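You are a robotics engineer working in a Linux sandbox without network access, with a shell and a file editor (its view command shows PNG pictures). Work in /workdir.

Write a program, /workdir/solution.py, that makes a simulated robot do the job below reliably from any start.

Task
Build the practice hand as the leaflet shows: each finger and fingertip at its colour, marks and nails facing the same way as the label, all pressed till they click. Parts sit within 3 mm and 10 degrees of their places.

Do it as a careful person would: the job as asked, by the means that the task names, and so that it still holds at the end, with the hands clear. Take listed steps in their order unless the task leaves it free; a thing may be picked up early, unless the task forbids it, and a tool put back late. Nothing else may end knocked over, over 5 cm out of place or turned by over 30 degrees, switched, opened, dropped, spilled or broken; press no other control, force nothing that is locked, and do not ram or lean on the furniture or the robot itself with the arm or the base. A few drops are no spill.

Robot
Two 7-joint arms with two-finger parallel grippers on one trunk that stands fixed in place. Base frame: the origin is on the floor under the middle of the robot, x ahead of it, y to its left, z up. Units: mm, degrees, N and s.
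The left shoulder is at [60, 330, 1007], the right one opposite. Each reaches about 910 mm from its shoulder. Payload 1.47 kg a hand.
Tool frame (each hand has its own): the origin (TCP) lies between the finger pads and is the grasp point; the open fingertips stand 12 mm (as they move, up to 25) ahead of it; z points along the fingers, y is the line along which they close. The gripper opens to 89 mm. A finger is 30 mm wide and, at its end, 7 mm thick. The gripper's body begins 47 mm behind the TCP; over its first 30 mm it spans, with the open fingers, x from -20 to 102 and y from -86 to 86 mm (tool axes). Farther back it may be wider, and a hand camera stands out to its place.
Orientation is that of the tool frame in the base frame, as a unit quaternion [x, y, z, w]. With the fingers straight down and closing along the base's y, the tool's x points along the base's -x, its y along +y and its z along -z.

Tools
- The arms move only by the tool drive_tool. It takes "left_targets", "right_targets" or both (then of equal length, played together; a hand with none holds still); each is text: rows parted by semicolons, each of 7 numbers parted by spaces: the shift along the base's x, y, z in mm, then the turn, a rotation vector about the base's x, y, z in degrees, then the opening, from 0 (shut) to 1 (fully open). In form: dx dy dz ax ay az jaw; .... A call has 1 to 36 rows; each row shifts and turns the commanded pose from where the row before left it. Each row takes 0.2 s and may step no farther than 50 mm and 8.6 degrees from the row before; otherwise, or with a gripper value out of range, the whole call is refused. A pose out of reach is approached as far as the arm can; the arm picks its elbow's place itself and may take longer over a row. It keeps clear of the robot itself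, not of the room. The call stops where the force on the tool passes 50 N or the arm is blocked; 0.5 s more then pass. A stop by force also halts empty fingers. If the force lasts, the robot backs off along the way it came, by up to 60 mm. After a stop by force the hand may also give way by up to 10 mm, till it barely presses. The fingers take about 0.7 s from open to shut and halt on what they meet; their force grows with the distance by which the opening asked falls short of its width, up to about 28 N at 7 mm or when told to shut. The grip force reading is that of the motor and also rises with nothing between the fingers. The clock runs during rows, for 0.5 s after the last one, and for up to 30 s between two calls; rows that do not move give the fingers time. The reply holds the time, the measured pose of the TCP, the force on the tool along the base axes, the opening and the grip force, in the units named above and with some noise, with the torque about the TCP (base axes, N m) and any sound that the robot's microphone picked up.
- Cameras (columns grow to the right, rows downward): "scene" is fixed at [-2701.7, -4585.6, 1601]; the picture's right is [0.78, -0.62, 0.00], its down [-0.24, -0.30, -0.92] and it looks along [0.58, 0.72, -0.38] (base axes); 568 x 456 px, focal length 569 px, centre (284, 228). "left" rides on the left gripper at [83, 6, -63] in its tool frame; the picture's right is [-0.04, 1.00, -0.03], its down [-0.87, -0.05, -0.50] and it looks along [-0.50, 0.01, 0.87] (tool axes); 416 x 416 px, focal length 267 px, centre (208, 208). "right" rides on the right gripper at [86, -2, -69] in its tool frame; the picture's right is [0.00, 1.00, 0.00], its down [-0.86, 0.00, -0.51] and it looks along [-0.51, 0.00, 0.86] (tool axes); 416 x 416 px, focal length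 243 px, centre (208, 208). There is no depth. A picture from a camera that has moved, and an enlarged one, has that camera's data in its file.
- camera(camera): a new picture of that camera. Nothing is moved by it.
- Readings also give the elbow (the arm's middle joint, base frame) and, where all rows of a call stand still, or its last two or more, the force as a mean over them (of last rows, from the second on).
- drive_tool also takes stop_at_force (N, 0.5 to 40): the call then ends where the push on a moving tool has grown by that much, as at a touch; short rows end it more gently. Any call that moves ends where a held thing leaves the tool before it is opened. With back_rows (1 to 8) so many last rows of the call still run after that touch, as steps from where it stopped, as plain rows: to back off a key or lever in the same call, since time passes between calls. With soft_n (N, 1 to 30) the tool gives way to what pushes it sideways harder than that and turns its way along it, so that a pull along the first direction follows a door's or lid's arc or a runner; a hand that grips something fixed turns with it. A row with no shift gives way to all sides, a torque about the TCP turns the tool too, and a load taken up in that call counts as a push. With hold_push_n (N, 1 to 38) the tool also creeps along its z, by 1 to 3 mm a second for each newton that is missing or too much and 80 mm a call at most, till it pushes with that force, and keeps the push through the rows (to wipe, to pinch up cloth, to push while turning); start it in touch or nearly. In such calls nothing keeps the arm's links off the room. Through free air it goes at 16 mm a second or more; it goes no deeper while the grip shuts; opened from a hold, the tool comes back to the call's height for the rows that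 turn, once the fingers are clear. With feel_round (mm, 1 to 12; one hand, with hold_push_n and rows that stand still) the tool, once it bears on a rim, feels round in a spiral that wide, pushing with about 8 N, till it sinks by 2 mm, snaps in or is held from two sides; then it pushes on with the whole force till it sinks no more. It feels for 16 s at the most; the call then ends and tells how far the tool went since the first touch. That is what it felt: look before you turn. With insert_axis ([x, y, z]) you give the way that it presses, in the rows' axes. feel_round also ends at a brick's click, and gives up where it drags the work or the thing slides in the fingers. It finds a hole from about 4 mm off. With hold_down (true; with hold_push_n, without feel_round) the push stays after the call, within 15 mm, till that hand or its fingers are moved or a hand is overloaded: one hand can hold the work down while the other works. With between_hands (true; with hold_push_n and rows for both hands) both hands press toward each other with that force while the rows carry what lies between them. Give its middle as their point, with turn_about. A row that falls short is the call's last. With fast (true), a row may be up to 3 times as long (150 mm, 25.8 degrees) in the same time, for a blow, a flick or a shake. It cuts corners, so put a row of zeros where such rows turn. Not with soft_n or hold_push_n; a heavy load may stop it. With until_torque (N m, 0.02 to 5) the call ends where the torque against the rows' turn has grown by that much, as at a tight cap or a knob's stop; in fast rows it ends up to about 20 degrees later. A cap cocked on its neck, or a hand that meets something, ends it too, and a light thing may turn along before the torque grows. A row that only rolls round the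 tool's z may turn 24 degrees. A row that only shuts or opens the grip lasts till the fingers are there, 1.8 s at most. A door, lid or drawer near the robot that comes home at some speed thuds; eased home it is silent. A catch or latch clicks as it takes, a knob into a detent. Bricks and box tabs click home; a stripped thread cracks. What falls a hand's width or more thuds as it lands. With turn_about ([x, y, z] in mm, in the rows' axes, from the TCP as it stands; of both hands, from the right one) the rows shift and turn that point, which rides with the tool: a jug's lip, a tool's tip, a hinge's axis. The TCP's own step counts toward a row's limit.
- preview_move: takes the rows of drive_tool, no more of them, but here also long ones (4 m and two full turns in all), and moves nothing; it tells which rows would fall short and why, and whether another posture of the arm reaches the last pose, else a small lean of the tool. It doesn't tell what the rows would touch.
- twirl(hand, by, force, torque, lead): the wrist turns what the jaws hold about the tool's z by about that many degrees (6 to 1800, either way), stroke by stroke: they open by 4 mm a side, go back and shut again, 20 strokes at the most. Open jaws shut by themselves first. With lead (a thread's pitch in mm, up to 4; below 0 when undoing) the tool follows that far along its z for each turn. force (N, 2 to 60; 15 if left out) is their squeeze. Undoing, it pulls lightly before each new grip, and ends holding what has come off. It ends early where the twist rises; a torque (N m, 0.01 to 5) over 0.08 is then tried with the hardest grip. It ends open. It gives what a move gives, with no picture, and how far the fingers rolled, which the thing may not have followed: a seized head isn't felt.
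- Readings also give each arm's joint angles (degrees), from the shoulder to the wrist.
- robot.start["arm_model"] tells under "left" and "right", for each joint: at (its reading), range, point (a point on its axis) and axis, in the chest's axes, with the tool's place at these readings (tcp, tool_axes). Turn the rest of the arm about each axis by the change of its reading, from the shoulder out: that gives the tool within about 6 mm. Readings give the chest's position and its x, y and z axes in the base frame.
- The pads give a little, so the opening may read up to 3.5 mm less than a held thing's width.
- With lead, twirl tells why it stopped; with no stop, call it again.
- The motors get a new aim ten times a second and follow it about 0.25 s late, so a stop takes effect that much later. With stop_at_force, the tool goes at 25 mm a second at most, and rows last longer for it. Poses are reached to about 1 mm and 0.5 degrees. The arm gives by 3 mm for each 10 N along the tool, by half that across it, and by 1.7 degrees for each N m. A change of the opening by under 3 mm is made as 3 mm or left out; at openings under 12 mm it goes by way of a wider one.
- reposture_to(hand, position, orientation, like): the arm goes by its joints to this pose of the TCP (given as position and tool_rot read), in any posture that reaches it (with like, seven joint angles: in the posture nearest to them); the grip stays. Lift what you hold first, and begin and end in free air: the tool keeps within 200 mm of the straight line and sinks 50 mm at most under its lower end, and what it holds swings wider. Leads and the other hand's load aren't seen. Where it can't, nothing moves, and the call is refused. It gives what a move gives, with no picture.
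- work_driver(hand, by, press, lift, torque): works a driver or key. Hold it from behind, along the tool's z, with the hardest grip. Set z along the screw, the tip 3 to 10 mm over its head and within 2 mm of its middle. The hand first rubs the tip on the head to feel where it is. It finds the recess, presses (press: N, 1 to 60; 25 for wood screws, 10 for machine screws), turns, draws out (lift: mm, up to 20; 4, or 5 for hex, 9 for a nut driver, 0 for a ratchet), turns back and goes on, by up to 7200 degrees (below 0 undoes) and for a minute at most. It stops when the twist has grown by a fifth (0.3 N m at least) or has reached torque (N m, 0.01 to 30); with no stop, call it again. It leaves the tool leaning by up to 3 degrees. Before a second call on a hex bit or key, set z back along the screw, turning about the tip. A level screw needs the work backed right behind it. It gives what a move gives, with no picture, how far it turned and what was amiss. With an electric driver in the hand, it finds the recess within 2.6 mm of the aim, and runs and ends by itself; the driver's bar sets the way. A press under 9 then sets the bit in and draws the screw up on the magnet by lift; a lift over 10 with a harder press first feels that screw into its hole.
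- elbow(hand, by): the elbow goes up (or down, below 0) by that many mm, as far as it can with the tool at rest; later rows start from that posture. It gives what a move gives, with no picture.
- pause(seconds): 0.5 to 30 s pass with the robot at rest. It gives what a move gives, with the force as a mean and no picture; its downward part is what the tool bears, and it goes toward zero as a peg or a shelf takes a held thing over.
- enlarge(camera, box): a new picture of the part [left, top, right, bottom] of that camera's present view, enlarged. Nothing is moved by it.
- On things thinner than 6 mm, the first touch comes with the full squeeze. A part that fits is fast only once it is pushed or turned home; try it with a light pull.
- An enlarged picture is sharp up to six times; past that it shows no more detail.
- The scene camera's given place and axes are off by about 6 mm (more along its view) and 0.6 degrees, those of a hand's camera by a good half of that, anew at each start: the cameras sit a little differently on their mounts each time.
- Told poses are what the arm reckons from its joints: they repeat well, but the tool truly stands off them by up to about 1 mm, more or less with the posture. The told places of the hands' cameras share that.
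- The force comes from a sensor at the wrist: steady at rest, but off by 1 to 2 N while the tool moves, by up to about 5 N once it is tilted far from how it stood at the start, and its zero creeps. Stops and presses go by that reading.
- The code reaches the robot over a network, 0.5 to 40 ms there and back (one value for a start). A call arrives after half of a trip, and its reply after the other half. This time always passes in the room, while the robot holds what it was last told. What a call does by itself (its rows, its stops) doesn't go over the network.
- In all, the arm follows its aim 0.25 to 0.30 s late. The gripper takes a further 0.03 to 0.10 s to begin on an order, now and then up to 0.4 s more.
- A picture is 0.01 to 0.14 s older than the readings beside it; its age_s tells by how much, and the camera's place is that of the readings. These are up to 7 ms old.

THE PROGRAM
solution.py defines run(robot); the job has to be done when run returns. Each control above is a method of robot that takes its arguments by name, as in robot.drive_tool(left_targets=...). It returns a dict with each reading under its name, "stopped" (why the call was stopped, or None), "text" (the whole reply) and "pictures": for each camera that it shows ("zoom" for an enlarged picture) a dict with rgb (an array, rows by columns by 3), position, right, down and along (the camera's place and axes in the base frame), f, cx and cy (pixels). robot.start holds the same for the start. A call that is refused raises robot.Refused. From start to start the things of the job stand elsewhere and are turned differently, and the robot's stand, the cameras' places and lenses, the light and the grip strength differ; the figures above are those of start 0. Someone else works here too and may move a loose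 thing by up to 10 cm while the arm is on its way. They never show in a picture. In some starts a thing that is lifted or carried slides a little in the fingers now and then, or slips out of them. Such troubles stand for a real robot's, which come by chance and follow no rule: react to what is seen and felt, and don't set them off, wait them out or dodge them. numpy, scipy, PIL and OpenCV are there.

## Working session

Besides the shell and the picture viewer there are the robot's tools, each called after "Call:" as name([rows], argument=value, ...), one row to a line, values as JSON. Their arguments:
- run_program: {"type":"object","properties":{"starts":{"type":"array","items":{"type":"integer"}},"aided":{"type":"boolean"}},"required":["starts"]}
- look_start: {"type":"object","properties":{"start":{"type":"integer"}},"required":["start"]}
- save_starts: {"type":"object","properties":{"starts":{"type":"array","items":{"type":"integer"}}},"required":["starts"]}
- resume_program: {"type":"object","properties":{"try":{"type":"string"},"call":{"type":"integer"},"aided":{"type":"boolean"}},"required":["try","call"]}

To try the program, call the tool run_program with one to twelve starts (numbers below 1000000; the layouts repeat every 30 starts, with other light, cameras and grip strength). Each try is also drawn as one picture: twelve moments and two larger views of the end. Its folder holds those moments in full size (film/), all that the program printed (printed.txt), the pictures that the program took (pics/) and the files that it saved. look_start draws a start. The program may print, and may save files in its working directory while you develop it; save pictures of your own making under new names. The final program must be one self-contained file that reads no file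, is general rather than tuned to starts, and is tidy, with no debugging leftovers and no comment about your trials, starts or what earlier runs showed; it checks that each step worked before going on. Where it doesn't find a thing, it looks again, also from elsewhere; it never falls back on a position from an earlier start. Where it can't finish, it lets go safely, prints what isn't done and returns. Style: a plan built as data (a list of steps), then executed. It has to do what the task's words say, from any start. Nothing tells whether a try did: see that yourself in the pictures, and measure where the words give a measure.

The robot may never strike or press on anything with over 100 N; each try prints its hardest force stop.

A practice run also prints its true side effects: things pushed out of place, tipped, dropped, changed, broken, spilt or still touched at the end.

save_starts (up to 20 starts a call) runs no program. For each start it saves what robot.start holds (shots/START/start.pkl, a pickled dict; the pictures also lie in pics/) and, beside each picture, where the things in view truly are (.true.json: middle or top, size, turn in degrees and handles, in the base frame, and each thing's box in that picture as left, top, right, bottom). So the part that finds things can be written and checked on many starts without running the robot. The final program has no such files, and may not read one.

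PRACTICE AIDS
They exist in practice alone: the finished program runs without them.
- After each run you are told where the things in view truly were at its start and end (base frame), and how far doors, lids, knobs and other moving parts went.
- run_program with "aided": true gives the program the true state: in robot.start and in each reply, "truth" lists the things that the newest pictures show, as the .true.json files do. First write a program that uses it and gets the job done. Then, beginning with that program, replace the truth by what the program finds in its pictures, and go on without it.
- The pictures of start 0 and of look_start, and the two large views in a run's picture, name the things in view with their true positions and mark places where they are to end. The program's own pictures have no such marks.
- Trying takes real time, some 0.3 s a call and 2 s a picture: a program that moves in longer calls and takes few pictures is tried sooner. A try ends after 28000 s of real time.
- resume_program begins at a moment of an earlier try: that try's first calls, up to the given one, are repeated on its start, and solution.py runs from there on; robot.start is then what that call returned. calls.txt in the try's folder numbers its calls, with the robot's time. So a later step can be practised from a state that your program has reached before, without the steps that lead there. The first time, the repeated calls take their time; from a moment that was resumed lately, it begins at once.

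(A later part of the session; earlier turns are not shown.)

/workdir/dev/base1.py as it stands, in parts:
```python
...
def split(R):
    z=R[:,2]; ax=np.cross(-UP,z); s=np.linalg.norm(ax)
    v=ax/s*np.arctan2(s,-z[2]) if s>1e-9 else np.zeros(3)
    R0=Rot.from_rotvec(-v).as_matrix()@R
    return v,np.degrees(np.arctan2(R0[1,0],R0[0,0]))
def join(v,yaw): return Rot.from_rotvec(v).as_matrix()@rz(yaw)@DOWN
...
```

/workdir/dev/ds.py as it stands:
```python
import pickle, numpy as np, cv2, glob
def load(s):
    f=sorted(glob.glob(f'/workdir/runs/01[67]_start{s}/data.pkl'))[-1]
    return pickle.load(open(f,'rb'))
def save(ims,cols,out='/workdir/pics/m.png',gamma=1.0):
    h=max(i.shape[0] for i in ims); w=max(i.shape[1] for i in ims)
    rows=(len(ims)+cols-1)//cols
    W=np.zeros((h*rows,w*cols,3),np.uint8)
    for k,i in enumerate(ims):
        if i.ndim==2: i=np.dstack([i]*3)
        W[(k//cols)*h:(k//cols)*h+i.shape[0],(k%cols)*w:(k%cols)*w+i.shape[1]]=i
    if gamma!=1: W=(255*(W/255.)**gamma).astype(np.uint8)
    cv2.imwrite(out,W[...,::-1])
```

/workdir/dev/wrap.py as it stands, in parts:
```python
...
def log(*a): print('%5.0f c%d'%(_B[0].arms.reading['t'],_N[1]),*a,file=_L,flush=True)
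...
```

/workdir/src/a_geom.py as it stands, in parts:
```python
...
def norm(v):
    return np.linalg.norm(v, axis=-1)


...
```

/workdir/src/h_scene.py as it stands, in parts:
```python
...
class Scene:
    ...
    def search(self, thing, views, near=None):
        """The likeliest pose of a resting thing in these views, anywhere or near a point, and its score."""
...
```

```bash
cd /workdir && for s in 45 66 65 63 64; do echo "== $s"; ls runs/031_start$s | grep -v '^v[0-9]' | tr '\n' ' '; echo; tail -n 5 runs/031_start$s/log.txt | cut -c1-220; tail -n 3 runs/031_start$s/calls.txt | cut -c1-200; done
```

```text
== 45
calls.txt film film.png log.txt pics printed.txt s_palm.pkl s_red_finger.pkl s_teal_finger.pkl s_yellow_finger.pkl solution.py trace.txt 
 1179 c455    ! ['left hand out of reach, approached as far as the arm can: row 5 (row 5: the arm is stretched; short by 14.0 mm and 0.0 degrees)']
 1182 c455 SETBACK the left arm did not get there (None)
 1187 c458   inhand v95 0.52 d[-0.   0.  -0.1] r[ 0.   0.  -0.7] err[ 1 -1 -1]
 1191 c459   feel -0.0 {'beyond': 8, 'slow': 10} off [ 0.3 -0.2 -0. ] F [0.4 0.4 0.1]
 1192 c460   jaw 32 -> 32.4 F [ 0.5  0.6 -0.1]
460 1192.3 s drive_tool
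461 1193.8 s drive_tool
462 1199.2 s drive_tool
== 66
calls.txt film film.png log.txt pics printed.txt s_palm.pkl s_pink_finger.pkl s_purple_finger.pkl s_red_finger.pkl s_teal_finger.pkl s_teal_tip.pkl s_yellow_finger.pkl s_yellow_tip.pkl solution.py trace.txt 
  747 c300   jaw 33 -> 32.5 F [0.7 0.3 0.8]
  748 c301 DONE teal tip
  748 c301 PART yellow tip
  748 c301  grip left w17 lean 58 twist 14 padend [6.5 0.7 4.5] total 10.6
  757 c303   see v76 yellow tip 0.77  d[ 0.9 -0.9  0.1] r[ 0.9 -1.9  3.3] err[ 1  0 -1]
301 748.5 s drive_tool
302 757.2 s drive_tool
303 757.2 s enlarge
== 65
calls.txt film film.png log.txt pics printed.txt s_palm.pkl s_pink_finger.pkl s_purple_finger.pkl s_red_finger.pkl s_teal_finger.pkl s_teal_tip.pkl s_yellow_finger.pkl solution.py trace.txt 
  965 c382  grip left w17 lean 59 twist -10 padend [9.  0.6 4.5] total 10.4
  970 c384   jaw 29 -> 29.3 F [ 0.9 -0.7 -1.6]
  974 c385   feel -1.3 {'beyond': np.float64(5.954243166000845)} off [ 0.8 -0.2 -1.3] F [ 0.8 -0.5 -1.1]
  976 c387   jaw 0 -> 16.8 F [ 1.  -0.7 -1.4]
  976 c388   inhand v95 0.55 d[0.1 0.  0. ] r[-0.3 -0.3  2.7] err[ 0 -1 -1]
388 976.1 s enlarge
389 978.5 s drive_tool
390 980.0 s drive_tool
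== 63
calls.txt film film.png log.txt pics printed.txt s_palm.pkl s_pink_finger.pkl s_purple_finger.pkl s_red_finger.pkl s_teal_finger.pkl s_teal_tip.pkl s_yellow_finger.pkl solution.py trace.txt 
  720 c284  grip left w17 lean 60 twist 59 padend [6.5 0.4 4.5] total 9.6
  726 c286   jaw 29 -> 28.5 F [-0.1 -0.1  0.2]
  729 c287   feel -0.9 {'beyond': np.float64(3.951827373004308)} off [ 0.3  0.3 -0.9] F [-0.3  0.2  1. ]
  732 c289   jaw 0 -> 16.7 F [-0.3  0.3  0.3]
  732 c290   inhand v71 0.63 d[ 0.2  0.5 -0. ] r[ 0.2 -0.7  1.7] err[-1 -1 -1]
290 731.8 s enlarge
291 735.2 s drive_tool
292 736.8 s drive_tool
== 64
calls.txt film film.png log.txt pics printed.txt s_palm.pkl s_pink_finger.pkl s_purple_finger.pkl s_red_finger.pkl s_teal_finger.pkl s_teal_tip.pkl s_yellow_finger.pkl s_yellow_tip.pkl solution.py trace.txt 
 1109 c433    ! ['left hand out of reach, approached as far as the arm can: row 3 (row 3: joint 6 at its end (1 is at the shoulder); short by 21.0 mm and 0.0 degrees)']
 1110 c433 SETBACK the left arm did not get there (None)
 1114 c435   inhand v80 0.62 d[ 0.1 -0.4 -0.1] r[-1.5  0.2  0. ] err[1 1 0]
 1118 c436   feel 0.8 {'beyond': 8, 'slow': 10} off [0.1 0.5 0.8] F [ 0.2  1.1 -0.4]
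 1120 c437   jaw 29 -> 28.8 F [ 0.1  0.9 -1.1]
437 1119.9 s drive_tool
438 1121.1 s drive_tool
439 1127.7 s drive_tool
```

```bash
cd /workdir && for s in 66 65 63; do echo "== $s"; sort runs/031_start$s/printed.txt | uniq -c | tail; done; grep -n "STOP\|  push None" runs/031_start{45,66,65}/log.txt | cut -c1-260; free -m; ulimit -a | head -20
```

```text
== 66
      1 red finger: the right arm did not get there (None)
== 65
      3 purple finger: the right arm did not get there (None)
== 63
runs/031_start45/log.txt:27:  142 c41    STOP 10 stopped in row 3 (left hand): the force on the tool changed by as much as was asked; the commanded pose now lies on the row's line, as far along as th
runs/031_start45/log.txt:33:  174 c52    STOP 10 stopped in row 5 (left hand): the force on the tool changed by as much as was asked; the commanded pose now lies on the row's line, as far along as th
runs/031_start45/log.txt:55:  273 c96    STOP None stopped in row 2 (left hand): it sank and bears again, or is held from two sides; the commanded pose is now the measured one
runs/031_start45/log.txt:89:  378 c138    STOP None stopped in row 1 (right hand): the force on the tool passed its limit at 101 N (the readings are from after the stop); the commanded pose is now the m
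runs/031_start45/log.txt:90:  379 c138   push None stopped in row 1 (right hand): the force on the tool passed its limit at 101 N (the readings are from after the stop); the commanded pose is now the measured one moved [ -5.9  -3.2 -33.5] 3.2deg F [-1.1  0.   
runs/031_start66/log.txt:136:  486 c192    STOP None stopped in row 1 (right hand): the force on the tool passed its limit at 131 N (the readings are from after the stop); the commanded pose is now the m
runs/031_start66/log.txt:137:  487 c192   push None stopped in row 1 (right hand): the force on the tool passed its limit at 131 N (the readings are from after the stop); the commanded pose is now the measured one moved [ -5.1  -5.2 -29. ] 2.8deg F [1.5 0.1 1.
runs/031_start65/log.txt:178:  665 c253    STOP None stopped in row 1 (right hand): the force on the tool passed its limit at 53 N (the readings are from after the stop); the commanded pose is now the me
runs/031_start65/log.txt:179:  666 c253   push None stopped in row 1 (right hand): the force on the tool passed its limit at 53 N (the readings are from after the stop); the commanded pose is now the measured one moved [-1.5 -0.7 -5.8] 0.4deg F [-0.1 -0.3  0.1
               total        used        free      shared  buff/cache   available
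Mem:            3984         290        3772          13          90        3693
Swap:              0           0           0
real-time non-blocking time  (microseconds, -R) unlimited
core file size              (blocks, -c) 0
data seg size               (kbytes, -d) unlimited
scheduling priority                 (-e) 0
file size                   (blocks, -f) unlimited
pending signals                     (-i) 15873
max locked memory           (kbytes, -l) 8192
max memory size             (kbytes, -m) unlimited
open files                          (-n) 20000
pipe size                (512 bytes, -p) 8
POSIX message queues         (bytes, -q) 819200
real-time priority                  (-r) 0
stack size                  (kbytes, -s) 8192
cpu time                   (seconds, -t) unlimited
max user processes                  (-u) 15873
virtual memory              (kbytes, -v) unlimited
file locks                          (-x) unlimited
```

```bash
cd /workdir && cat dev/lib.py dev/res.py dev/kin.py; cat src/h_scene.py
```

```text
import glob, sys, pickle, time, os
sys.path.insert(0,'/workdir/dev')
_src=''.join(open(f).read() for f in sorted(glob.glob('/workdir/src/*.py')))
open(f'/tmp/cat_{os.getpid()}.py','w').write(_src)
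exec(compile(_src,f'/tmp/cat_{os.getpid()}.py','exec'))
from ds import load, save
np.set_printoptions(precision=2,suppress=True,linewidth=170)
STARTS=list(range(10))+list(range(40,50))
def mkviews(d):
    out=[]
    for p in d['pics']:
        v=View(p['pic'],p['side'],p['tool'],p['opening']); v.name=p['name']; out.append(v)
    return out
def prep(s,cal=True):
    d=load(s); V=mkviews(d); z=d['truth']['practice hand stand']['foot_top_z'][0]
    Z=[v for v in V if v.name!='start' and (v.name!='wide' or s>=10)]
    W={sd:table_colour([v for v in Z if v.side==sd and not v.name.startswith('close')],z) for sd in SIDES}
    W0={sd:table_colour([v for v in V if v.side==sd and v.name=='wide'],z) for sd in SIDES}
    if cal:
        c,z=pickle.load(open('/workdir/dev/cal.pkl','rb'))[s]
        for v in V: v.camera=v.told@c[v.side]
    for v in V[2:]: classified(v,(W if v in Z else W0)[v.side],z)
    return d['truth'],V[2:],z
PAL=np.array([(255,0,0),(255,220,0),(0,200,180),(150,0,255),(255,0,200),(255,255,200),(0,90,255),(0,200,0),(0,0,0),(0,0,0),(0,0,0),(70,70,70)],float)
def shares(v): return (v.share/255@PAL[:v.share.shape[2]]).clip(0,255).astype(np.uint8)
def fingers(o): return boxes_shape(finger_boxes(o))
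FAR=np.full((416,416),1e5)
def draw(view,items,scale=2,crop=None,gamma=0.75):
    im=cv2.resize((255*(view.rgb/255)**gamma).astype(np.uint8),None,fx=scale,fy=scale,interpolation=cv2.INTER_CUBIC); pts=[]
    for sh,T in items:
        o=outline(view,sh,T,FAR,3000)
        for p in o.at: im[int((p[1]+.5)*scale),int((p[0]+.5)*scale)]=(0,255,0); 
        pts.append(o.at)
    if crop:
        pts=np.concatenate(pts)
        if len(pts)<5: return np.zeros((crop,crop,3),np.uint8)
        c=(pts.min(0)+pts.max(0))/2*scale; c=np.clip(c,crop/2,416*scale-crop/2).astype(int)-crop//2
        im=im[c[1]:c[1]+crop,c[0]:c[0]+crop]
    return im
TN={'leaflet':'practice hand leaflet','rack':'pink parts board','stand':'practice hand stand','palm':'plastic palm','palm board':'grey parts board','red finger':'plastic thumb','yellow finger':'plastic index finger','teal finger':'plastic long finger','purple finger':'plastic ring finger','pink finger':'plastic little finger',**{c+' tip':c+' fingertip' for c in COLOURS}}
TRUTHS=pickle.load(open('/workdir/dev/truths.pkl','rb'))
def truth(s): return TRUTHS[s%30 if s%30<10 else s%30+30]
def inst(s): return pickle.load(open(f'/workdir/dev/inst_{s%30 if s%30<10 else s%30+30}.pkl','rb'))
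def wide(s):
    f=sorted(glob.glob(f'/workdir/runs/01[79]_start{s}/data.pkl'))[-1]
    V=[v for v in mkviews(pickle.load(open(f,'rb'))) if v.name=='wide']
    cf=f'/tmp/cal_{s}.pkl'
    for sd in SIDES:
        own=[v for v in V if v.side==sd]; W=table_colour(own,760)
        for v in own: classified(v,W,760)
    if not os.path.exists(cf): r=calibrate(V,760); pickle.dump(r,open(cf,'wb'))
    c,z=pickle.load(open(cf,'rb'))
    for v in V: v.camera=v.told@c[v.side]
    return V,z
def show_relief(S):
    h=S.relief()-S.table
    im=cv2.applyColorMap((np.sqrt(h.clip(0,280)/280)*255).astype(np.uint8),cv2.COLORMAP_TURBO)[...,::-1].copy()
    im[abs(S.inland)<1.5]=255
    return cv2.resize(im[::-1,::-1],None,fx=.5,fy=.5,interpolation=cv2.INTER_AREA)
def rundir(r):
    return sorted(glob.glob(f'/workdir/runs/{r}*'))[-1] if '_' in r else sorted(glob.glob(f'/workdir/runs/*_start{r}'))[-1]
def scene_of(st):
    S=Scene(st['table'])
    for n,(T,f) in st['things'].items():
        if n in S.things: S.things[n].pose,S.things[n].fitted=T,f
    S.held=st['held'] and S.things[st['held']]; S.clutter=st['clutter'].astype(np.float32)
    a,b,c=st['inland']; g=lattice(*map(range,(ZONE[1]-ZONE[0]).astype(int))).reshape(*(ZONE[1]-ZONE[0]).astype(int),2)
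    S.inland=(a+g[...,0]*(b-a)/100+g[...,1]*(c-a)/100).astype(np.float32)
    return S
def getv(r,n):
    d=pickle.load(open(f'{rundir(r)}/v{n:03d}.pkl','rb')); st=d.get('state')
    if st is None: st=pickle.load(open(f'{rundir(r)}/v009.pkl','rb'))['state']
    v=classified(View(d['pic'],d['side'],d['tool'],d['opening'],st['correction'][d['side']]),st['white'][d['side']],st['table']); v.n=n
    S=scene_of(st); v.st=st
    if st['hold']: v.load=[replace(S.held,pose=v.tool@invert(st['hold'][1]))]
    return v,S
def sheet_of(r,ns,cols=4,scale=1,over=True):
    ims=[]
    for n in ns:
        v,S=getv(r,n)
        im=draw(v,[(t.shape,t.pose) for t in S.known()+v.load if v.glimpses(t.middle,t.shape.radius)] if over else [],scale)
        cv2.putText(im,str(n),(4,18),0,.6,(255,255,0),2); ims.append(im)
    save(ims,cols)
def _d(A,B):
    D=invert(A)@B
    with np.printoptions(precision=1): return 'd%s r%s'%(D[:3,3],rotvec(D[:3,:3]))
def restore(robot,f):
    st=pickle.load(open(f,'rb')); st=st.get('state',st)
    B=Builder.__new__(Builder); A=B.arms=Arms.__new__(Arms); _B[0]=B; _N[1]=st['call']; _N[0]=500
    A.robot,A.reading=_Count(robot),robot.start; A.jaw=dict(st['jaw']); A.mount=st['mount']; A.correction=st['correction']; A.clicks=0
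    A.lens={s:View(dict(rgb=np.zeros((416,416,3)),f=f,cx=c[0]+.5,cy=c[1]+.5,position=[0,0,0],along=[0,0,1],right=[1,0,0])) for s,(f,c) in st['lens'].items()}
    if 'left_position' not in A.reading: A.reading=A.robot.pause(seconds=.5)
    A.aim={s:A.tool(s) for s in SIDES}; B.stand_drawn_by=np.zeros(3)
    S=B.scene=Scene(st['table'])
    for n,(T,f) in st['things'].items(): S.things[n].pose,S.things[n].fitted=T,f
    S.held=st['held'] and S.things[st['held']]; S.clutter=st['clutter'].astype(np.float32)
    a,b,c=st['inland']; g=lattice(*map(range,(ZONE[1]-ZONE[0]).astype(int))).reshape(*(ZONE[1]-ZONE[0]).astype(int),2)
    S.inland=(a+g[...,0]*(b-a)/100+g[...,1]*(c-a)/100).astype(np.float32)
    B.hold=st['hold'] and Hold(st['hold'][0],Grip(*st['hold'][1:])); B.white=st['white']; B.busy=st['busy']
    return B
SHOULDER = {'left': np.array([60., 330., 1007.]), 'right': np.array([60., -330., 1007.])}
MIRROR = {'left': np.array([-1, 1, -1, 1, -1, 1, -1.]), 'right': np.ones(7)}
AXES = np.array([[0, 0, 1], [0, 1, 0], [0, 0, 1], [0, 1, 0], [0, 0, -1], [0, 1, 0], [0, 0, -1.]])
LINKS = np.array([[0, 0, 0], [0, 0, 0], [52.5, 0, 293], [77.5, 0, 0], [0, 0, -342.5], [76, 0, 0], [0, 0, -247.]])
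UPPER, FORE = np.hypot(52.5, 293), np.hypot(77.5, 342.5)

def forward(side, q):
    """Joint angles (n, 7) -> places after each link (n, 7, 3), tool axes (n, 3, 3)."""
    q = np.radians(np.atleast_2d(q) * MIRROR[side] - [0, 0, 0, 180, 0, 0, 0])
    R = np.tile(np.eye(3), (len(q), 1, 1)); p = np.tile(SHOULDER[side], (len(q), 1)); out = []
    for j in range(7):
        R = R @ Rot.from_rotvec(q[:, j, None] * AXES[j]).as_matrix()
        p = p + R @ LINKS[j]
        out.append(p)
    return np.stack(out, 1), R @ DOWN

def inverse(side, p, R):
    """Elbow-up joint angles for tool poses, and the length of arm left to spare."""
    p, R = np.atleast_2d(p), np.reshape(R, (-1, 3, 3))
    z = R[:, :, 2]
    flange = p - 247 * z - SHOULDER[side]
    fore = flange * [1, 1, 0] + [0, 0, -60]
    for _ in range(8):
        n = fore - z * np.sum(fore * z, 1)[:, None]
        n /= np.linalg.norm(n, axis=1)[:, None] + 1e-9
        w = flange - 76 * n
        r, span = np.hypot(w[:, 0], w[:, 1]), np.linalg.norm(w, axis=1)
        d = np.clip(span, 120, UPPER + FORE - 0.01)
        lean = np.arctan2(r, w[:, 2])
        q1 = np.arctan2(w[:, 1], w[:, 0])
        q2 = lean - np.arccos((UPPER**2 + d**2 - FORE**2) / (2 * UPPER * d)) - np.arctan2(52.5, 293)
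        dip = lean + np.arccos((FORE**2 + d**2 - UPPER**2) / (2 * FORE * d)) + np.arctan2(77.5, 342.5)
        out = np.stack([np.cos(q1), np.sin(q1), 0 * q1], 1)
        fore = out * np.sin(dip)[:, None] + UP * np.cos(dip)[:, None]
    across = np.cross(UP, out)
    pitch = np.cross(n, z)
    q5 = np.arctan2(np.sum(np.cross(across, pitch) * fore, 1), np.sum(across * pitch, 1))
    q6 = np.arccos(np.clip(np.sum(fore * z, 1), -1, 1))
    q7 = np.arctan2(np.sum(np.cross(n, R[:, :, 0]) * z, 1), np.sum(n * R[:, :, 0], 1))
    q = np.degrees(np.stack([q1, q2, 0 * q1, dip - q2, q5, q6, q7], 1))
    return q * MIRROR[side], UPPER + FORE - span
def post(s,p,R):
    q,sp=inverse(s.side,p,R)
    t0=time.time(); tt=s.last.get('t')
    rep=s.r.reposture_to(hand=s.side,position=[float(v) for v in p],orientation=[float(v) for v in Rot.from_matrix(R).as_quat()],like=[float(v) for v in q[0]])
    s.upd(rep); print('post',np.round(q[0]),np.round(sp),'->',s.q,'err',np.round(s.p-p,1),'real %.1f'%(time.time()-t0),tt,rep['t'])
    return rep
Arm.post=post
def tr(rep,n):
    for t in rep.get('truth',[]):
        if t['name']==n: return t['centre'],t['yaw'],t['tilt']


# ---------------------------------------------------------------- what is where

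FOUND, CONFIRMED = 0.4, 0.3
CLUTTER_STEP, CLUTTER_TOP = 5, 280


def cells(points):
    """Row and column of each point in the zone's maps of square millimetres."""
    at = np.clip(points[..., :2] - ZONE[0] + 0.5, 0, ZONE[1] - ZONE[0] - 1).astype(int)
    return at[..., 0], at[..., 1]


def disc(radius):
    return (norm(lattice(*[range(-int(radius), int(radius) + 1)] * 2)) <= radius).reshape(-1, 2 * int(radius) + 1).astype(np.uint8)


def heights_of(triangles, floor):
    """A map of the zone with the height of whatever is uppermost."""
    heights, tops = np.full((ZONE[1] - ZONE[0]).astype(int), floor, np.float32), triangles[..., 2].max(1)
    corners = np.rint(16 * (triangles[..., :2] - ZONE[0])[..., ::-1]).astype(np.int32, order='C')
    for k in np.argsort(tops):
        cv2.fillConvexPoly(heights, corners[k], max(float(tops[k]), floor), shift=4)
    return heights


class Scene:
    """The table, the known things on it, and the height of all else that stands there."""

    def __init__(self, table):
        self.table, self.things = table, kit()
        self.grid = zone_grid(CLUTTER_STEP, 0)
        self.clutter = np.full(self.grid.shape[:2], CLUTTER_TOP, np.float32)
        self.bare = np.zeros(self.grid.shape[:2])
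        self.inland = self.held = None

    def known(self, but=()):
        return [thing for thing in self.things.values() if thing.pose is not None and thing not in (*but, self.held)]

    def whole(self, thing):
        """This thing and all that it is fitted to, as one."""
        if not thing.fitted:
            return thing
        stand = self.things['stand']
        return replace(stand, shape=Shape([(material, place(invert(stand.pose) @ part.pose, triangles))
                                           for part in self.members(stand) for material, triangles in part.shape.patches]))

    def members(self, thing):
        return [other for other in self.things.values() if other.fitted] if thing.kind == 'stand' else [thing]

    def put(self, thing, T):
        self.things[thing.name].pose = T
        for part in self.members(thing)[1:]:
            part.pose = part.home

    def ground(self, points):
        """The height of the table, a board or the stand's foot under these points."""
        height = np.full(points.shape[:-1], self.table)
        for thing in self.known():
            if thing.kind == 'board':
                local = (points - thing.pose[:3, 3]) @ thing.pose[:3, :2]
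                height[np.all(abs(local) < thing.shape.high[:2], -1)] = self.table + BOARD_THICKNESS
            elif thing.kind == 'stand':
                height[norm((points - thing.pose[:3, 3])[..., :2]) < FOOT_RADIUS - 2] = self.table + FOOT_HEIGHT
        return height

    def at_hand(self, points, near=None):
        """Whether these points lie over the part of the table that the arms reach, and near that point if one is given."""
        return (self.inland[cells(points)] > -25) & (reach_to(points) < 840) & (near is None or norm(points - near) < 170)

    def gap(self, thing, poses):
        points = place(poses, thing.hull)
        return (points[..., 2] - (self.table if thing.flat else self.ground(points))).min(-1)

    def depths(self, view, things):
        layers = [render(view, thing.shape, thing.pose)[1] + 5 * (thing.kind == 'board')
                  for thing in things if view.glimpses(thing.middle, thing.shape.radius)]
        return np.min(layers + [np.full(view.size[::-1], NOTHING)], 0)

    def cover(self, view, but):
        """For each pixel, how deep the nearest of the gripper's fingers and the other things lies."""
        hand = render(view, boxes_shape(finger_boxes(view.opening)), view.tool)[1]
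        others = self.known(but) + ([] if self.held in but else view.load)
        return np.minimum(cv2.erode(hand, disc(view.f / 160)), self.depths(view, others))

    def covers(self, thing, views):
        return [self.cover(view, self.members(thing)) for view in views]

    def settle(self, thing, T, views, covers, leeway=None, frame=np.eye(3), trust=0):
        """The best pose near T, and its score. The more T is trusted, the better a farther or turned pose has to be."""
        leeway = leeway or ((12, 12, 1, 0.1, 0.1, 10) if thing.flat else (8, 8, 2, 15, 15, 20))
        wide = 3 + thing.shape.radius / 18
        narrow = (wide / 3, 1.2, 0.7)
        fits = [fit(thing.shape, T, views, covers, leeway, frame, reaches) for reaches in (narrow, (wide, wide, wide / 2, *narrow))]
        if thing.round or not trust:
            turned = fits[1][0] @ spun(range(30, 360, 30) if thing.round else [180])
            rivals = sorted(turned, key=lambda T: -agreement(thing, T, views, covers))[:max(1, 6 // max(len(views), 1)**2)]
            fits += [fit(thing.shape, rival, views, covers, leeway, frame, (wide / 2, *narrow)) for rival in rivals]
        scores = np.array([(agreement(thing, T, views, covers) + support) / 2 for T, support in fits])
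        best = np.argmax(scores - trust * np.minimum(np.arange(len(fits)), 2))
        return fits[best][0], scores[best]

    def search(self, thing, views, near=None):
        """The likeliest pose of a resting thing in these views, anywhere or near a point, and its score."""
        solids = [other for other in self.known(self.members(thing)) if not other.flat]
        covers = self.covers(thing, views)
        free = [cover * (self.depths(view, solids) >= NOTHING) for view, cover in zip(views, covers)]

        def worth(poses):
            total, most = evidence(thing.shape, poses, views, free)
            return total / (most + 1.5 * thing.shape.radius**2) - 0.3 * np.log1p((self.gap(thing, poses) / 15)**2)

        poses, found = guesses(thing, views, free, self, near), [(None, -1)]
        poses = climb(thing, poses, worth) if len(poses) else poses
        while len(poses) and len(found) < 5 and (len(found) == 1 or worth(poses[:1])[0] > 0.1):
            middles = point(poses, thing.shape.middle)
            showing = [k for k, view in enumerate(views) if view.glimpses(middles[0], thing.shape.radius)]
            found.append(self.settle(thing, poses[0], [views[k] for k in showing], [covers[k] for k in showing]))
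            poses = poses[norm(place(poses, thing.hull) - place(poses[0], thing.hull)).mean(1) > 0.3 * thing.shape.radius]
        return max(found, key=lambda pair: pair[1])

    def accept(self, thing, T, score, least):
        if score > least:
            self.put(thing, T)
            outline = cv2.dilate(heights_of(place(T, thing.shape.corners), 0), disc(12))
            self.clutter[outline[::CLUTTER_STEP, ::CLUTTER_STEP] > 0] = 0
        return score > least

    def find(self, thing, views, near=None):
        """Notes where these views show the thing, and tells whether they do."""
        return self.accept(thing, *self.search(thing, views, near), CONFIRMED if thing.flat else FOUND)

    def confirm(self, thing, views, least=CONFIRMED):
        """Refines the thing's pose, and tells whether it is still about where it was."""
        return self.accept(thing, *self.settle(thing, thing.pose, views, self.covers(thing, views), trust=0.015), least)

    def refine(self, base, views):
        """Refines the pose of a base that has not moved: first as a part of the whole, and then by itself."""
        whole = self.whole(base)
        self.put(whole, fit(whole.shape, self.things[whole.name].pose, views, self.covers(whole, views), (3, 3, 1, 0.3, 0.3, 3),
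                            reaches=(2.5, 1.5, 0.9, 0.6))[0])
        if not base.flat:
            base.pose = fit(base.shape, base.pose, views[:1], self.covers(base, views[:1]), (0.6, 0.6, 0.4, 0.5, 0.5, 1.5),
                            reaches=(1.5, 0.9, 0.6), slip=1e-4)[0]

    def take_in(self, views):
        """Finds the table's edge, the big things and the clutter in the first, wide views."""
        for view in views:
            self.carve(view)
        self.find_table_edge()
        for name in 'rack', 'stand':
            self.find(self.things[name], views)
        if self.find(self.things['palm'], views):
            self.find(self.things['palm board'], views, self.things['palm'].middle)
        for view in views:
            self.carve(view)

    def note_clutter(self, centre):
        here = norm((self.grid - centre)[..., :2]) < 15
        self.clutter[here] = np.maximum(self.clutter[here], 30)

    def carve(self, view):
        """Clears the clutter map wherever the view looks through to the table or to a known thing."""
        pixels = lattice(*map(range, view.size)).reshape(*view.size, 2).swapaxes(0, 1)
        depth = (view.on_level(pixels, self.table) - view.eye) @ view.camera[:3, 2]
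        hand = self.cover(view, self.known()) < NOTHING
        bare = cv2.blur(view.share[..., MATERIALS.index('table')], window(view, self.table, 7).shape) > 150
        plain = bare & ~hand
        for thing in self.known():
            face, near = render(view, thing.shape, thing.pose)
            front = (face >= 0) & (near < depth)
            plain[front], bare[front], depth[front] = True, False, near[front]
        plain = cv2.morphologyEx(plain.astype(np.uint8), cv2.MORPH_CLOSE, window(view, self.table, 7))
        depth = np.where((plain > 0) & ~hand, depth, 0).astype(np.float32)
        for height in range(0, CLUTTER_TOP, 8):
            points = self.grid + (self.table + height) * UP
            ahead = (points - view.eye) @ view.camera[:3, 2]
            clear = (ahead > 20) & (sample(depth, view.project(points)) > ahead - 8)
            self.clutter[clear] = np.minimum(self.clutter[clear], height)
        self.bare += sample(np.where(bare, 1, plain - 1.0).astype(np.float32) * ~hand, view.project(self.grid + self.table * UP))

    def find_table_edge(self):
        """Notes, for each place in the zone, how far it lies behind the table's front edge."""
        votes, best = np.sign(self.bare).ravel(), []
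        for direction in heading(np.arange(-40.0, 41)):
            along = self.grid.reshape(-1, 3) @ direction
            order = np.argsort(-along)
            behind = np.cumsum(np.where(votes > 0, 1, 0.4 * votes)[order])
            best.append((behind.max(), along[order][behind.argmax()], direction))
        _, edge, direction = max(best, key=lambda entry: entry[0])
        self.inland = (zone_grid(1, 0) @ direction - edge).astype(np.float32)
        self.clutter[self.grid @ direction < edge + 12] = 0

    def relief(self, but=()):
        """A map of the height of everything on the table, but for those things."""
        things = self.known(but)
        triangles = [place(thing.pose, thing.shape.corners) for thing in things]
        triangles += [place(thing.pose, PALM_POST.corners) for thing in things if thing.name == 'palm board']
        heights = heights_of(np.concatenate(triangles), self.table)
        clutter = cv2.morphologyEx(cv2.medianBlur(self.clutter, 3), cv2.MORPH_CLOSE, disc(2.5))
        clutter = cv2.resize(clutter, heights.shape[::-1], interpolation=cv2.INTER_NEAREST)
        return np.maximum(heights, self.table + clutter, dtype=np.float32)
```

```bash
cd /workdir && sed -n 78,100p runs/031_start45/log.txt | cut -c1-250; awk '$1>=132 && $1<=142' runs/031_start45/trace.txt; echo; sed -n 125,142p runs/031_start66/log.txt | cut -c1-250;  awk '$1>=186 && $1<=196' runs/031_start66/trace.txt
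```

```text
  351 c124   feel None {'beyond': 0} off [-0.1  0.5 -0. ] F [-0.4  0.1  0.4]
  353 c126   jaw 0 -> 16.4 F [-0.5  0.   0.1]
  353 c127   inhand v37 0.57 d[0.2 0.3 0.1] r[-0.8 -1.2 -1.1] err[0 0 0]
  357 c129  next home [667.9 126.6 902. ] z[  0   0 100] yaw168 lean 20 twist -2 cam high
  364 c131   see v38 stand 0.60  d[ 0.5 -1.  -0.2] r[-0.  -0.  -0.2] 
  366 c133   inhand v39 0.38 d[-0.2 -0.1  0. ] r[-0.1  0.1 -0.4] err[ 0 -1 -1]
  366 c133   refine palm d[-0.6 -0.2 -0.3] r[-0.2  0.3 -0.1]
  372 c135   feel 1.8 {'beyond': 2, 'slow': 30} off [-0.1  0.1  1.8] F [-0.7 -0.3  0.9]
  375 c136   push 16  moved [ 0.1  0.3 -0.6] 1.7deg F [-1.9 -0.9 15.7] op 16.4
  375 c137    ! ['heard: snap']
  378 c137   push 25  moved [-0.7 -0.6 -1.6] 1.3deg F [-1.6 -1.4 24.1] op 16.4
  378 c138    STOP None stopped in row 1 (right hand): the force on the tool passed its limit at 101 N (the readings are from after the stop); the commanded pose is now the m
  379 c138   push None stopped in row 1 (right hand): the force on the tool passed its limit at 101 N (the readings are from after the stop); the commanded pose is now the measured one moved [ -5.9  -3.2 -33.5] 3.2deg F [-1.1  0.   2.2] op 32.4
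  379 c138   jaw 32 -> 32.4 F [-1.1  0.   2.2]
  382 c139 DONE teal finger
  382 c139 PART yellow finger
  382 c139  grip left w17 lean 13 twist -66 padend [-3.6 -1.6  0.3] total 28.9
  398 c143   see v40 yellow finger 0.74  d[-0.2 -0.1  1.6] r[-0.   0.7  1.3] err[ 0 -2 -1]
  398 c143  grip left w17 lean 14 twist -66 padend [-3.6 -1.5 -3.7] total 29.0
  403 c145   jaw 33 -> 32.8 F [ 0.4  0.8 -0.2]
  407 c146   feel -2.1 {'beyond': np.float64(5.885194466410697)} off [ 0.   0.4 -2.1] F [-0.2  0.8  0.3]
  409 c148   jaw 0 -> 18.0 F [-0.2  0.7 -0.3]
  409 c149   inhand v41 0.69 d[ 0.6 -0.4  0.1] r[-1.8 -1.8 -0.9] err[ 0 -2 -1]
132 drive right [654.8, 119.4, 991.8] [ 31  43  11  58 -12  59   8] [-0.7, -0.1, -0.1] 16.4
134 drive right [654.5, 119.3, 981.7] [ 31  43  11  60 -12  58   8] [-0.7, -0.2, 0.0] 16.4
135 drive right [654.3, 119.3, 966.7] [ 31  43  11  62 -12  55   8] [-0.7, -0.3, 0.9] 16.4
136 drive right [654.4, 119.6, 966.1] [ 31  42  11  66 -12  52   9] [-1.9, -0.9, 15.7] 16.4
137 drive right [653.7, 119.0, 964.5] [ 30  40  11  69 -13  48   9] [-1.6, -1.4, 24.1] 16.4
138 drive right [647.8, 115.8, 931.0] [ 30  42  11  70 -12  49   9] [-1.1, 0.0, 2.2] 32.4
139 drive right [653.7, 118.7, 1007.2] [ 31  40  11  63 -12  55   8] [-0.7, -0.3, -0.1] 32.4
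140 drive right [329.5, -421.6, 1120.0] [  0 -38 -12 124  -7  93 -10] [-0.9, -0.1, 0.4] 32.4
141 drive left [716.7, 12.9, 852.4] [ 10  53  24  64 -17  54 -60] [-0.1, 0.7, -0.1] 56.8
142 drive left [716.6, 12.9, 852.5] [ 10  53  24  64 -17  54 -60] [-0.1, 0.8, -0.2] 56.8

  456 c179   inhand v51 0.56 d[-0.3 -0.2 -0.2] r[ 0.5 -0.3  1.6] err[0 0 0]
  460 c181  next home [639.2  80.  894.9] z[  0  -1 100] yaw88 lean 10 twist -144 cam low
  466 c183   see v52 stand 0.52  d[ 0.7 -0.5 -0.7] r[-0.1 -0.1 -0.2] 
  469 c185   inhand v53 0.55 d[-0.1  0.  -0.1] r[ 0.1  0.1 -0.7] err[ 0  0 -1]
  469 c185   refine palm d[1.1 0.1 0.2] r[ 0.  -1.1 -0.1]
  474 c187   feel 10.2 {'beyond': 2, 'slow': 30} off [ 0.2  0.2 10.2] F [ 0.9 -0.2  0. ]
  477 c188   push 10  moved [-0.2 -0.4 -8.4] 0.7deg F [ 0.6 -0.1  9.7] op 16.8
  480 c189   push 16  moved [ 0.1  0.3 -0.2] 0.2deg F [-0.7 -1.7 16.1] op 16.8
  483 c190   push 25  moved [ 0.2  0.5 -0.6] 1.4deg F [-0.7 -0.9 24.9] op 16.8
  483 c191    ! ['heard: snap']
  486 c191   push 32  moved [-0.7 -0.3 -1.5] 1.1deg F [-0.2 -0.7 31.3] op 16.8
  486 c192    STOP None stopped in row 1 (right hand): the force on the tool passed its limit at 131 N (the readings are from after the stop); the commanded pose is now the m
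  487 c192   push None stopped in row 1 (right hand): the force on the tool passed its limit at 131 N (the readings are from after the stop); the commanded pose is now the measured one moved [ -5.1  -5.2 -29. ] 2.8deg F [1.5 0.1 1.9] op 30.8
  487 c192   jaw 33 -> 30.8 F [1.5 0.1 1.9]
  489 c193 DONE yellow finger
  489 c193 PART red finger
  489 c193  grip right w17 lean 60 twist -16 padend [ 6.2  1.9 23.4] total 12.1
  498 c195   see v54 red finger 0.68  d[ 0.3 -0.1 -0.3] r[-0.2 -0.5  2.1] err[ 1  0 -1]
186 drive right [634.3, 68.3, 964.4] [ 38  42  -9  60  14  70 137] [0.5, -0.5, -0.1] 16.8
187 drive right [634.6, 67.5, 957.6] [ 38  42  -9  61  14  69 136] [0.9, -0.2, 0.0] 16.8
188 drive right [634.4, 67.1, 949.2] [ 38  41  -9  64  14  66 136] [0.6, -0.1, 9.7] 16.8
189 drive right [634.5, 67.4, 949.0] [ 38  41  -9  64  14  66 136] [-0.7, -1.7, 16.1] 16.8
190 drive right [634.7, 67.9, 948.4] [ 38  40  -8  67  15  63 135] [-0.7, -0.9, 24.9] 16.8
191 drive right [634.0, 67.6, 946.9] [ 38  39  -8  69  15  61 134] [-0.2, -0.7, 31.3] 16.8
192 drive right [628.9, 62.4, 917.9] [ 38  40  -8  70  15  61 134] [1.5, 0.1, 1.9] 30.8
193 drive right [634.1, 67.1, 991.7] [ 37  39  -9  62  14  68 136] [0.8, -0.6, -0.1] 33.2
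194 drive right [505.7, -117.4, 830.2] [107  88 -82 153 -25 -57 103] [0.9, -0.6, 0.0] 57.0
196 drive right [512.0, -116.5, 830.0] [106  87 -82 152 -25 -57 102] [0.8, -0.7, 0.0] 57.0
```

```bash
cd /workdir && cat > /tmp/st.py <<'E'
import glob,re,numpy as np
np.set_printoptions(precision=1,suppress=True)
for d in sorted(glob.glob('runs/031*')):
    tr={}
    for l in open(d+'/trace.txt'):
        m=re.match(r'(\d+) \w+ (\w+) \[(.*?)\] \[(.*?)\] \[(.*?)\] (.*)',l)
        tr[int(m[1])]=(m[2],np.array(eval(m[3])),np.array(m[4].split(),float),np.array(eval(m[5])),float(m[6]))
    L=open(d+'/log.txt').read().splitlines()
    out=[]
    for i,l in enumerate(L):
        if 'heard: snap' in l:
            c=int(l.split()[1][1:]); nx=L[i+1].split()
            if c+1 in tr and c in tr and c-1 in tr:
                dz=tr[c+1][1]-tr[c][1]
                m=re.search(r'moved \[(.*?)\] (.*?)deg',L[i+1])
                out.append('%s/%.1f,%s:%.1f'%(nx[3],np.linalg.norm(np.array(m[1].split(),float)) if m else -1,m[2] if m else '',dz[2]))
    print(d[-2:],' '.join(out))
E
python3 /tmp/st.py; sed -n 170,182p runs/031_start65/log.txt | cut -c1-250;  awk '$1>=248 && $1<=256' runs/031_start65/trace.txt; grep -c "passed its limit" runs/0*/log.txt | grep -v ":0"
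```

```text
44 25/1.5,0.3:0.0 25/2.0,1.2:-0.1 25/1.1,1.2:0.0 16/1.5,0.9:0.0 25/1.5,0.7:0.1 25/1.4,0.8:0.0 10/5.4,1.7:0.0 10/5.0,0.8:0.0 10/7.2,0.2:0.0 None/-1.0,:-0.7 16/4.7,0.9:0.0
45 25/1.1,0.2:0.0 25/1.8,1.3:-33.5 16/0.7,0.4:0.1
49 25/2.3,0.5:0.0 25/2.4,1.0:-0.3 25/1.4,1.1:-0.5 10/11.1,1.3:0.1 25/1.6,0.8:0.0 10/7.7,0.5:0.0 10/4.8,1.1:0.1 10/7.5,0.3:0.1 16/3.7,0.6:0.1 10/5.7,0.5:0.1
61 25/1.3,0.2:0.0 10/10.3,0.6:0.0 25/1.6,0.3:0.1 25/1.6,0.6:0.1 25/1.9,0.9:0.1 16/1.8,0.9:0.1 16/3.9,0.4:0.0 10/7.6,0.1:0.1 10/7.7,0.0:0.1 16/4.0,0.2:0.1 16/4.6,0.3:0.0
62 32/1.3,0.2:0.0 25/2.0,1.0:0.1 25/1.7,1.3:0.0 25/1.5,1.2:-0.1 16/1.3,0.4:0.1 25/1.6,0.7:-0.4 10/7.4,1.6:0.1 16/4.0,0.2:0.1 16/4.2,0.4:0.1 10/7.1,1.9:0.0 16/4.3,0.3:0.1
63 25/0.8,0.1:0.0 25/1.6,0.7:0.0 25/1.1,0.6:0.1 25/1.3,0.7:0.1 16/1.4,0.4:0.0 10/10.1,0.4:0.1
64 25/0.8,0.2:0.0 25/1.1,0.3:0.0 25/1.0,0.6:0.0 25/1.6,0.6:0.1 16/1.9,1.4:0.1 25/1.4,0.3:0.1 10/7.7,0.9:0.0
65 25/1.4,0.2:0.0 25/1.9,1.8:0.1 16/2.0,1.5:0.0 25/1.4,0.9:-1.0 32/3.5,1.0:-5.8 25/1.4,0.2:0.0
66 32/1.1,0.1:0.0 25/1.3,0.5:0.0 32/1.7,1.1:-29.0 25/1.3,0.7:0.2 16/1.2,0.5:0.1 25/1.3,0.6:0.0 16/4.3,0.3:0.0
67 25/1.0,0.0:0.0 25/1.9,0.7:0.0 25/1.5,0.5:0.1 16/1.8,1.0:0.1 16/1.3,0.4:0.1 25/1.4,0.7:-0.7 10/4.8,1.2:0.0 10/7.7,0.5:0.0 10/5.9,0.6:0.0 10/5.7,0.2:0.0
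68 25/1.1,0.2:0.0 16/1.4,1.3:0.0 25/1.5,0.6:-0.1 25/1.2,0.3:0.1 25/1.5,1.3:-0.3 10/10.2,0.7:0.1
69 32/1.3,0.2:0.0 25/2.0,1.0:0.1 25/1.5,0.7:0.1 25/1.3,0.6:0.1 25/1.3,1.0:-0.5 25/1.2,0.2:-0.7 16/5.6,0.9:0.1 10/7.4,0.5:0.1 16/3.4,0.4:0.0 16/5.3,0.4:0.0 16/5.3,0.8:0.0
  649 c246   inhand v62 0.39 d[-0.6  0.1  0. ] r[0.2 0.7 0. ] err[ 0  0 -1]
  649 c246   refine palm d[-0.6 -0.2  0.2] r[0.1 0.5 0.1]
  653 c248   feel 10.9 {'beyond': 2, 'slow': 30} off [-0.4  0.5 10.9] F [-1.  -0.2  0.1]
  656 c249   push 10  moved [-1.  -1.  -9.2] 0.8deg F [-0.7  0.   9.7] op 17.2
  659 c250   push 16  moved [ 0.2  0.3 -0.4] 0.8deg F [-0.6 -1.3 15.7] op 17.2
  662 c251   push 25  moved [-0.1  0.2 -1.2] 1.4deg F [-1.3 -2.1 24.5] op 17.2
  662 c252    ! ['heard: snap']
  665 c252   push 32  moved [-0.1  0.  -3.5] 1.0deg F [-1.3 -1.4 31.2] op 17.2
  665 c253    STOP None stopped in row 1 (right hand): the force on the tool passed its limit at 53 N (the readings are from after the stop); the commanded pose is now the me
  666 c253   push None stopped in row 1 (right hand): the force on the tool passed its limit at 53 N (the readings are from after the stop); the commanded pose is now the measured one moved [-1.5 -0.7 -5.8] 0.4deg F [-0.1 -0.3  0.1] op 30.4
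  666 c253   jaw 33 -> 30.4 F [-0.1 -0.3  0.1]
  668 c254 DONE pink finger
  668 c254 PART purple finger
248 drive right [558.2, 156.9, 934.7] [  27   34   29   88  -50   47 -111] [-1.0, -0.2, 0.1] 17.2
249 drive right [557.2, 155.9, 925.5] [  27   34   28   89  -52   45 -109] [-0.7, 0.0, 9.7] 17.2
250 drive right [557.4, 156.2, 925.1] [  27   34   28   90  -52   44 -108] [-0.6, -1.3, 15.7] 17.2
251 drive right [557.3, 156.4, 923.9] [  28   34   27   91  -54   43 -106] [-1.3, -2.1, 24.5] 17.2
252 drive right [557.2, 156.4, 920.4] [  28   33   26   92  -56   42 -104] [-1.3, -1.4, 31.2] 17.2
253 drive right [555.7, 155.7, 914.6] [  28   34   26   92  -56   41 -104] [-0.1, -0.3, 0.1] 30.4
254 drive right [557.0, 157.0, 977.1] [  27   30   29   88  -50   47 -110] [0.2, -0.4, -0.1] 32.8
255 drive right [629.4, -47.1, 920.4] [32 34 -3 78 -8 67 73] [-0.3, -0.1, -0.5] 56.8
256 drive right [651.2, -100.4, 904.2] [ 33  42 -14  68   1  76 120] [0.0, -0.2, -0.4] 56.8
runs/026_start40/log.txt:1
runs/031_start45/log.txt:2
runs/031_start65/log.txt:2
runs/031_start66/log.txt:2
```

```bash
cd /workdir && cat > solution.py <<'E'
def show(tag,r):
    print(tag,r['t'],r['right_position'],r['right_wrist_force'],r['right_torque'],r['right_opening'],r['right_joint angles'],r['stopped'])
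def run(robot):
    print(robot.start['text'][:900])
    show('start',robot.start)
    for k in range(3): show('pause',robot.pause(seconds=0.5))
    show('still',robot.drive_tool(right_targets='0 0 0 0 0 0 0;0 0 0 0 0 0 0;0 0 0 0 0 0 0'))
    r=robot.drive_tool(right_targets='0 0 0 0 0 0 0.364;0 0 0 0 0 0 0.364;0 0 0 0 0 0 0.364')
    show('open',r); print(r['text'][:600])
    show('pause',robot.pause(seconds=0.5))
E
```

```text
(no output)
```

Call:
resume_program(try="031_start45", call=137, aided=true)

```text
start 45: the program ran to its end; ended at 384 s after 6 calls; force stops 1, the hardest at 102 N; side effects: ph palm is still touched; picture: runs/032_start45/film.png
truly, at the start (base frame, mm): practice hand stand middle [695.0, 114.0, 789.0], turned 165.0 degrees; plastic palm middle [644.0, 419.0, 789.0], turned -53.0 degrees; plastic thumb middle [779.0, -83.0, 775.0], turned 145.0 degrees; plastic index finger middle [720.0, -14.0, 781.0], turned -3.0 degrees; plastic long finger middle [703.0, -229.0, 813.0], turned 93.0 degrees; plastic ring finger middle [696.0, -79.0, 811.0], turned -87.0 degrees; plastic little finger middle [734.0, -159.0, 781.0], turned -140.0 degrees; red fingertip middle [617.0, -22.0, 780.0], turned 54.0 degrees; yellow fingertip middle [654.0, -204.0, 780.0], turned 62.0 degrees; teal fingertip middle [585.0, -130.0, 780.0], turned -83.0 degrees; purple fingertip middle [607.0, -201.0, 790.0], turned 96.0 degrees; pink fingertip middle [631.0, -58.0, 780.0], turned 123.0 degrees; pink parts board middle [658.0, -131.0, 776.0], turned -87.0 degrees; grey parts board middle [690.0, 359.0, 775.0], turned -98.0 degrees
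truly, at the end (base frame, mm): practice hand stand middle [656.0, 130.0, 789.0], turned 168.0 degrees; plastic palm middle [671.0, 127.0, 846.0], turned 168.0 degrees; plastic thumb middle [779.0, -83.0, 775.0], turned 145.0 degrees; plastic index finger middle [720.0, -14.0, 781.0], turned 0.0 degrees; plastic long finger middle [667.0, 128.0, 930.0], turned 171.0 degrees; plastic ring finger middle [696.0, -79.0, 811.0], turned -87.0 degrees; plastic little finger middle [734.0, -159.0, 781.0], turned -140.0 degrees; red fingertip middle [617.0, -22.0, 780.0], turned 54.0 degrees; yellow fingertip middle [654.0, -203.0, 780.0], turned 62.0 degrees; teal fingertip middle [585.0, -130.0, 780.0], turned -83.0 degrees; purple fingertip middle [607.0, -201.0, 790.0], turned 96.0 degrees; pink fingertip middle [631.0, -58.0, 780.0], turned 123.0 degrees; gel brush middle [794.0, 24.0, 771.0], turned -85.0 degrees; gel brush middle [848.0, 44.0, 771.0], turned -93.0 degrees; pink parts board middle [659.0, -131.0, 776.0], turned -87.0 degrees; grey parts board middle [690.0, 359.0, 775.0], turned -98.0 degrees
truly, parts that move: acetone pump slides from 0 (shut) to 8 (open) mm: -0 at the start, -0 to -0 on the way, -0 at the end
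8.2
left_position: [486.7, 471.7, 1210.1]
left_tool_rot: [1.0, -0.002, 0.0, 0.001]
left_wrist_force: [-0.1, 0.3, -0.8]
left_mean force: [-0.02, 0.34, -0.68]
left_torque: [-0.04, -0.02, 0.01]
left_opening: 44.8
left_grasp_force: 0.0
left_joint angles: [-25.9, 1.7, 7.8, 74.3, -0.2, 104.1, -18.4]
left_elbow: [118.0, 350.1, 1297.9]
right_position: [653.8, 119.0, 964.5]
right_tool_rot: [0.935, 0.292, 0.197, -0.05]
right_wrist_force: [-1.6, -1.4, 24.1]
right_mean force: [-3.08, -2.28, 22.63]
right_torque: [0.24, -0.28, 0.01]
right_opening: 16.4
right_grasp_force: 28.0
right_joint angles: [30.4, 40.4, 11.2, 68.7, -12.6, 48.5, 9.2]
right_elbow: [253.0, -205.0, 1197.1]
right joints allow a turn about the tool's z of: [190.0, -200.0]
chest position: [-0.5, -0.2, 1007.0]
chest axes: [[1.0, 0.0, 0.0005], [0.0, 1.0, 0.0001], [-0.0005, -0.0001, 1.0]]
heard: snap
start 378.2 [653.8, 119.0, 964.5] [-1.6, -1.4, 24.1] [0.24, -0.28, 0.01] 16.4 [30.4, 40.4, 11.2, 68.7, -12.6, 48.5, 9.2] None
pause 379.3 [653.8, 119.0, 964.5] [-1.7, -1.3, 24.1] [0.24, -0.31, -0.03] 16.4 [30.4, 40.4, 11.1, 68.7, -12.7, 48.5, 9.2] None
pause 380.3 [653.9, 119.0, 964.5] [-1.4, -1.0, 24.2] [0.18, -0.28, -0.03] 16.4 [30.4, 40.4, 11.1, 68.7, -12.7, 48.5, 9.3] None
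pause 381.3 [653.9, 119.1, 964.4] [-1.4, -1.3, 24.0] [0.23, -0.31, -0.02] 16.4 [30.5, 40.4, 11.1, 68.7, -12.7, 48.5, 9.3] None
still 382.5 [653.9, 119.1, 964.4] [-1.6, -1.4, 24.0] [0.25, -0.34, -0.03] 16.4 [30.5, 40.4, 11.1, 68.7, -12.7, 48.5, 9.3] None
open 383.4 [648.2, 114.9, 931.0] [-1.2, -0.1, 2.2] [0.04, -0.11, -0.02] 32.4 [30.3, 42.3, 11.1, 69.7, -12.4, 48.8, 9.1] stopped in row 2 (right hand): the force on the tool passed its limit at 102 N (the readings are from after the stop); the commanded pose is now the measured one
t: 383.4
left_position: [487.1, 471.8, 1210.1]
left_tool_rot: [1.0, -0.002, -0.001, 0.001]
left_wrist_force: [-0.3, 0.4, -0.4]
left_mean force: [-0.1, 0.27, -0.61]
left_torque: [-0.06, -0.04, 0.0]
left_opening: 44.8
left_grasp_force: 0.0
left_joint angles: [-25.9, 1.7, 7.8, 74.2, -0.2, 104.2, -18.4]
left_elbow: [118.0, 350.1, 1297.9]
right_position: [648.2, 114.9, 931.0]
right_tool_rot: [0.939, 0.294, 0.171, -0.044]
right_wrist_force: [-1.2, -0.1, 2.2]
right_mean force: [-2.18, -1.54, 19.18]
right_torque: [0.04, -0.11, -0.02]
right_opening: 32.4
right_grasp_force: 0.4
right_joint angles: [30.3
pause 384.5 [648.0, 115.0, 931.3] [-1.6, 0.3, 1.4] [0.03, -0.1, 0.0] 29.6 [30.6, 42.3, 10.9, 69.5, -12.7, 49.1, 9.3] None
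```

```bash
cd /workdir && cat > solution.py <<'E'
def show(tag,r):
    print(tag,r['t'],r['right_position'],r['right_wrist_force'],r.get('right_mean force'),r['right_torque'],r['right_opening'],r['right_joint angles'],r['stopped'])
def run(robot):
    show('start',robot.start)
    for k in range(4): show('ease',robot.drive_tool(right_targets=';'.join(['0 0 0 0 0 0 0']*4),hold_push_n=1,insert_axis=[0,0,-1]))
    show('pause',robot.pause(seconds=0.5))
    r=robot.drive_tool(right_targets='0 0 0 0 0 0 0.364')
    show('open',r)
    show('pause',robot.pause(seconds=0.5))
E
```

```text
(no output)
```

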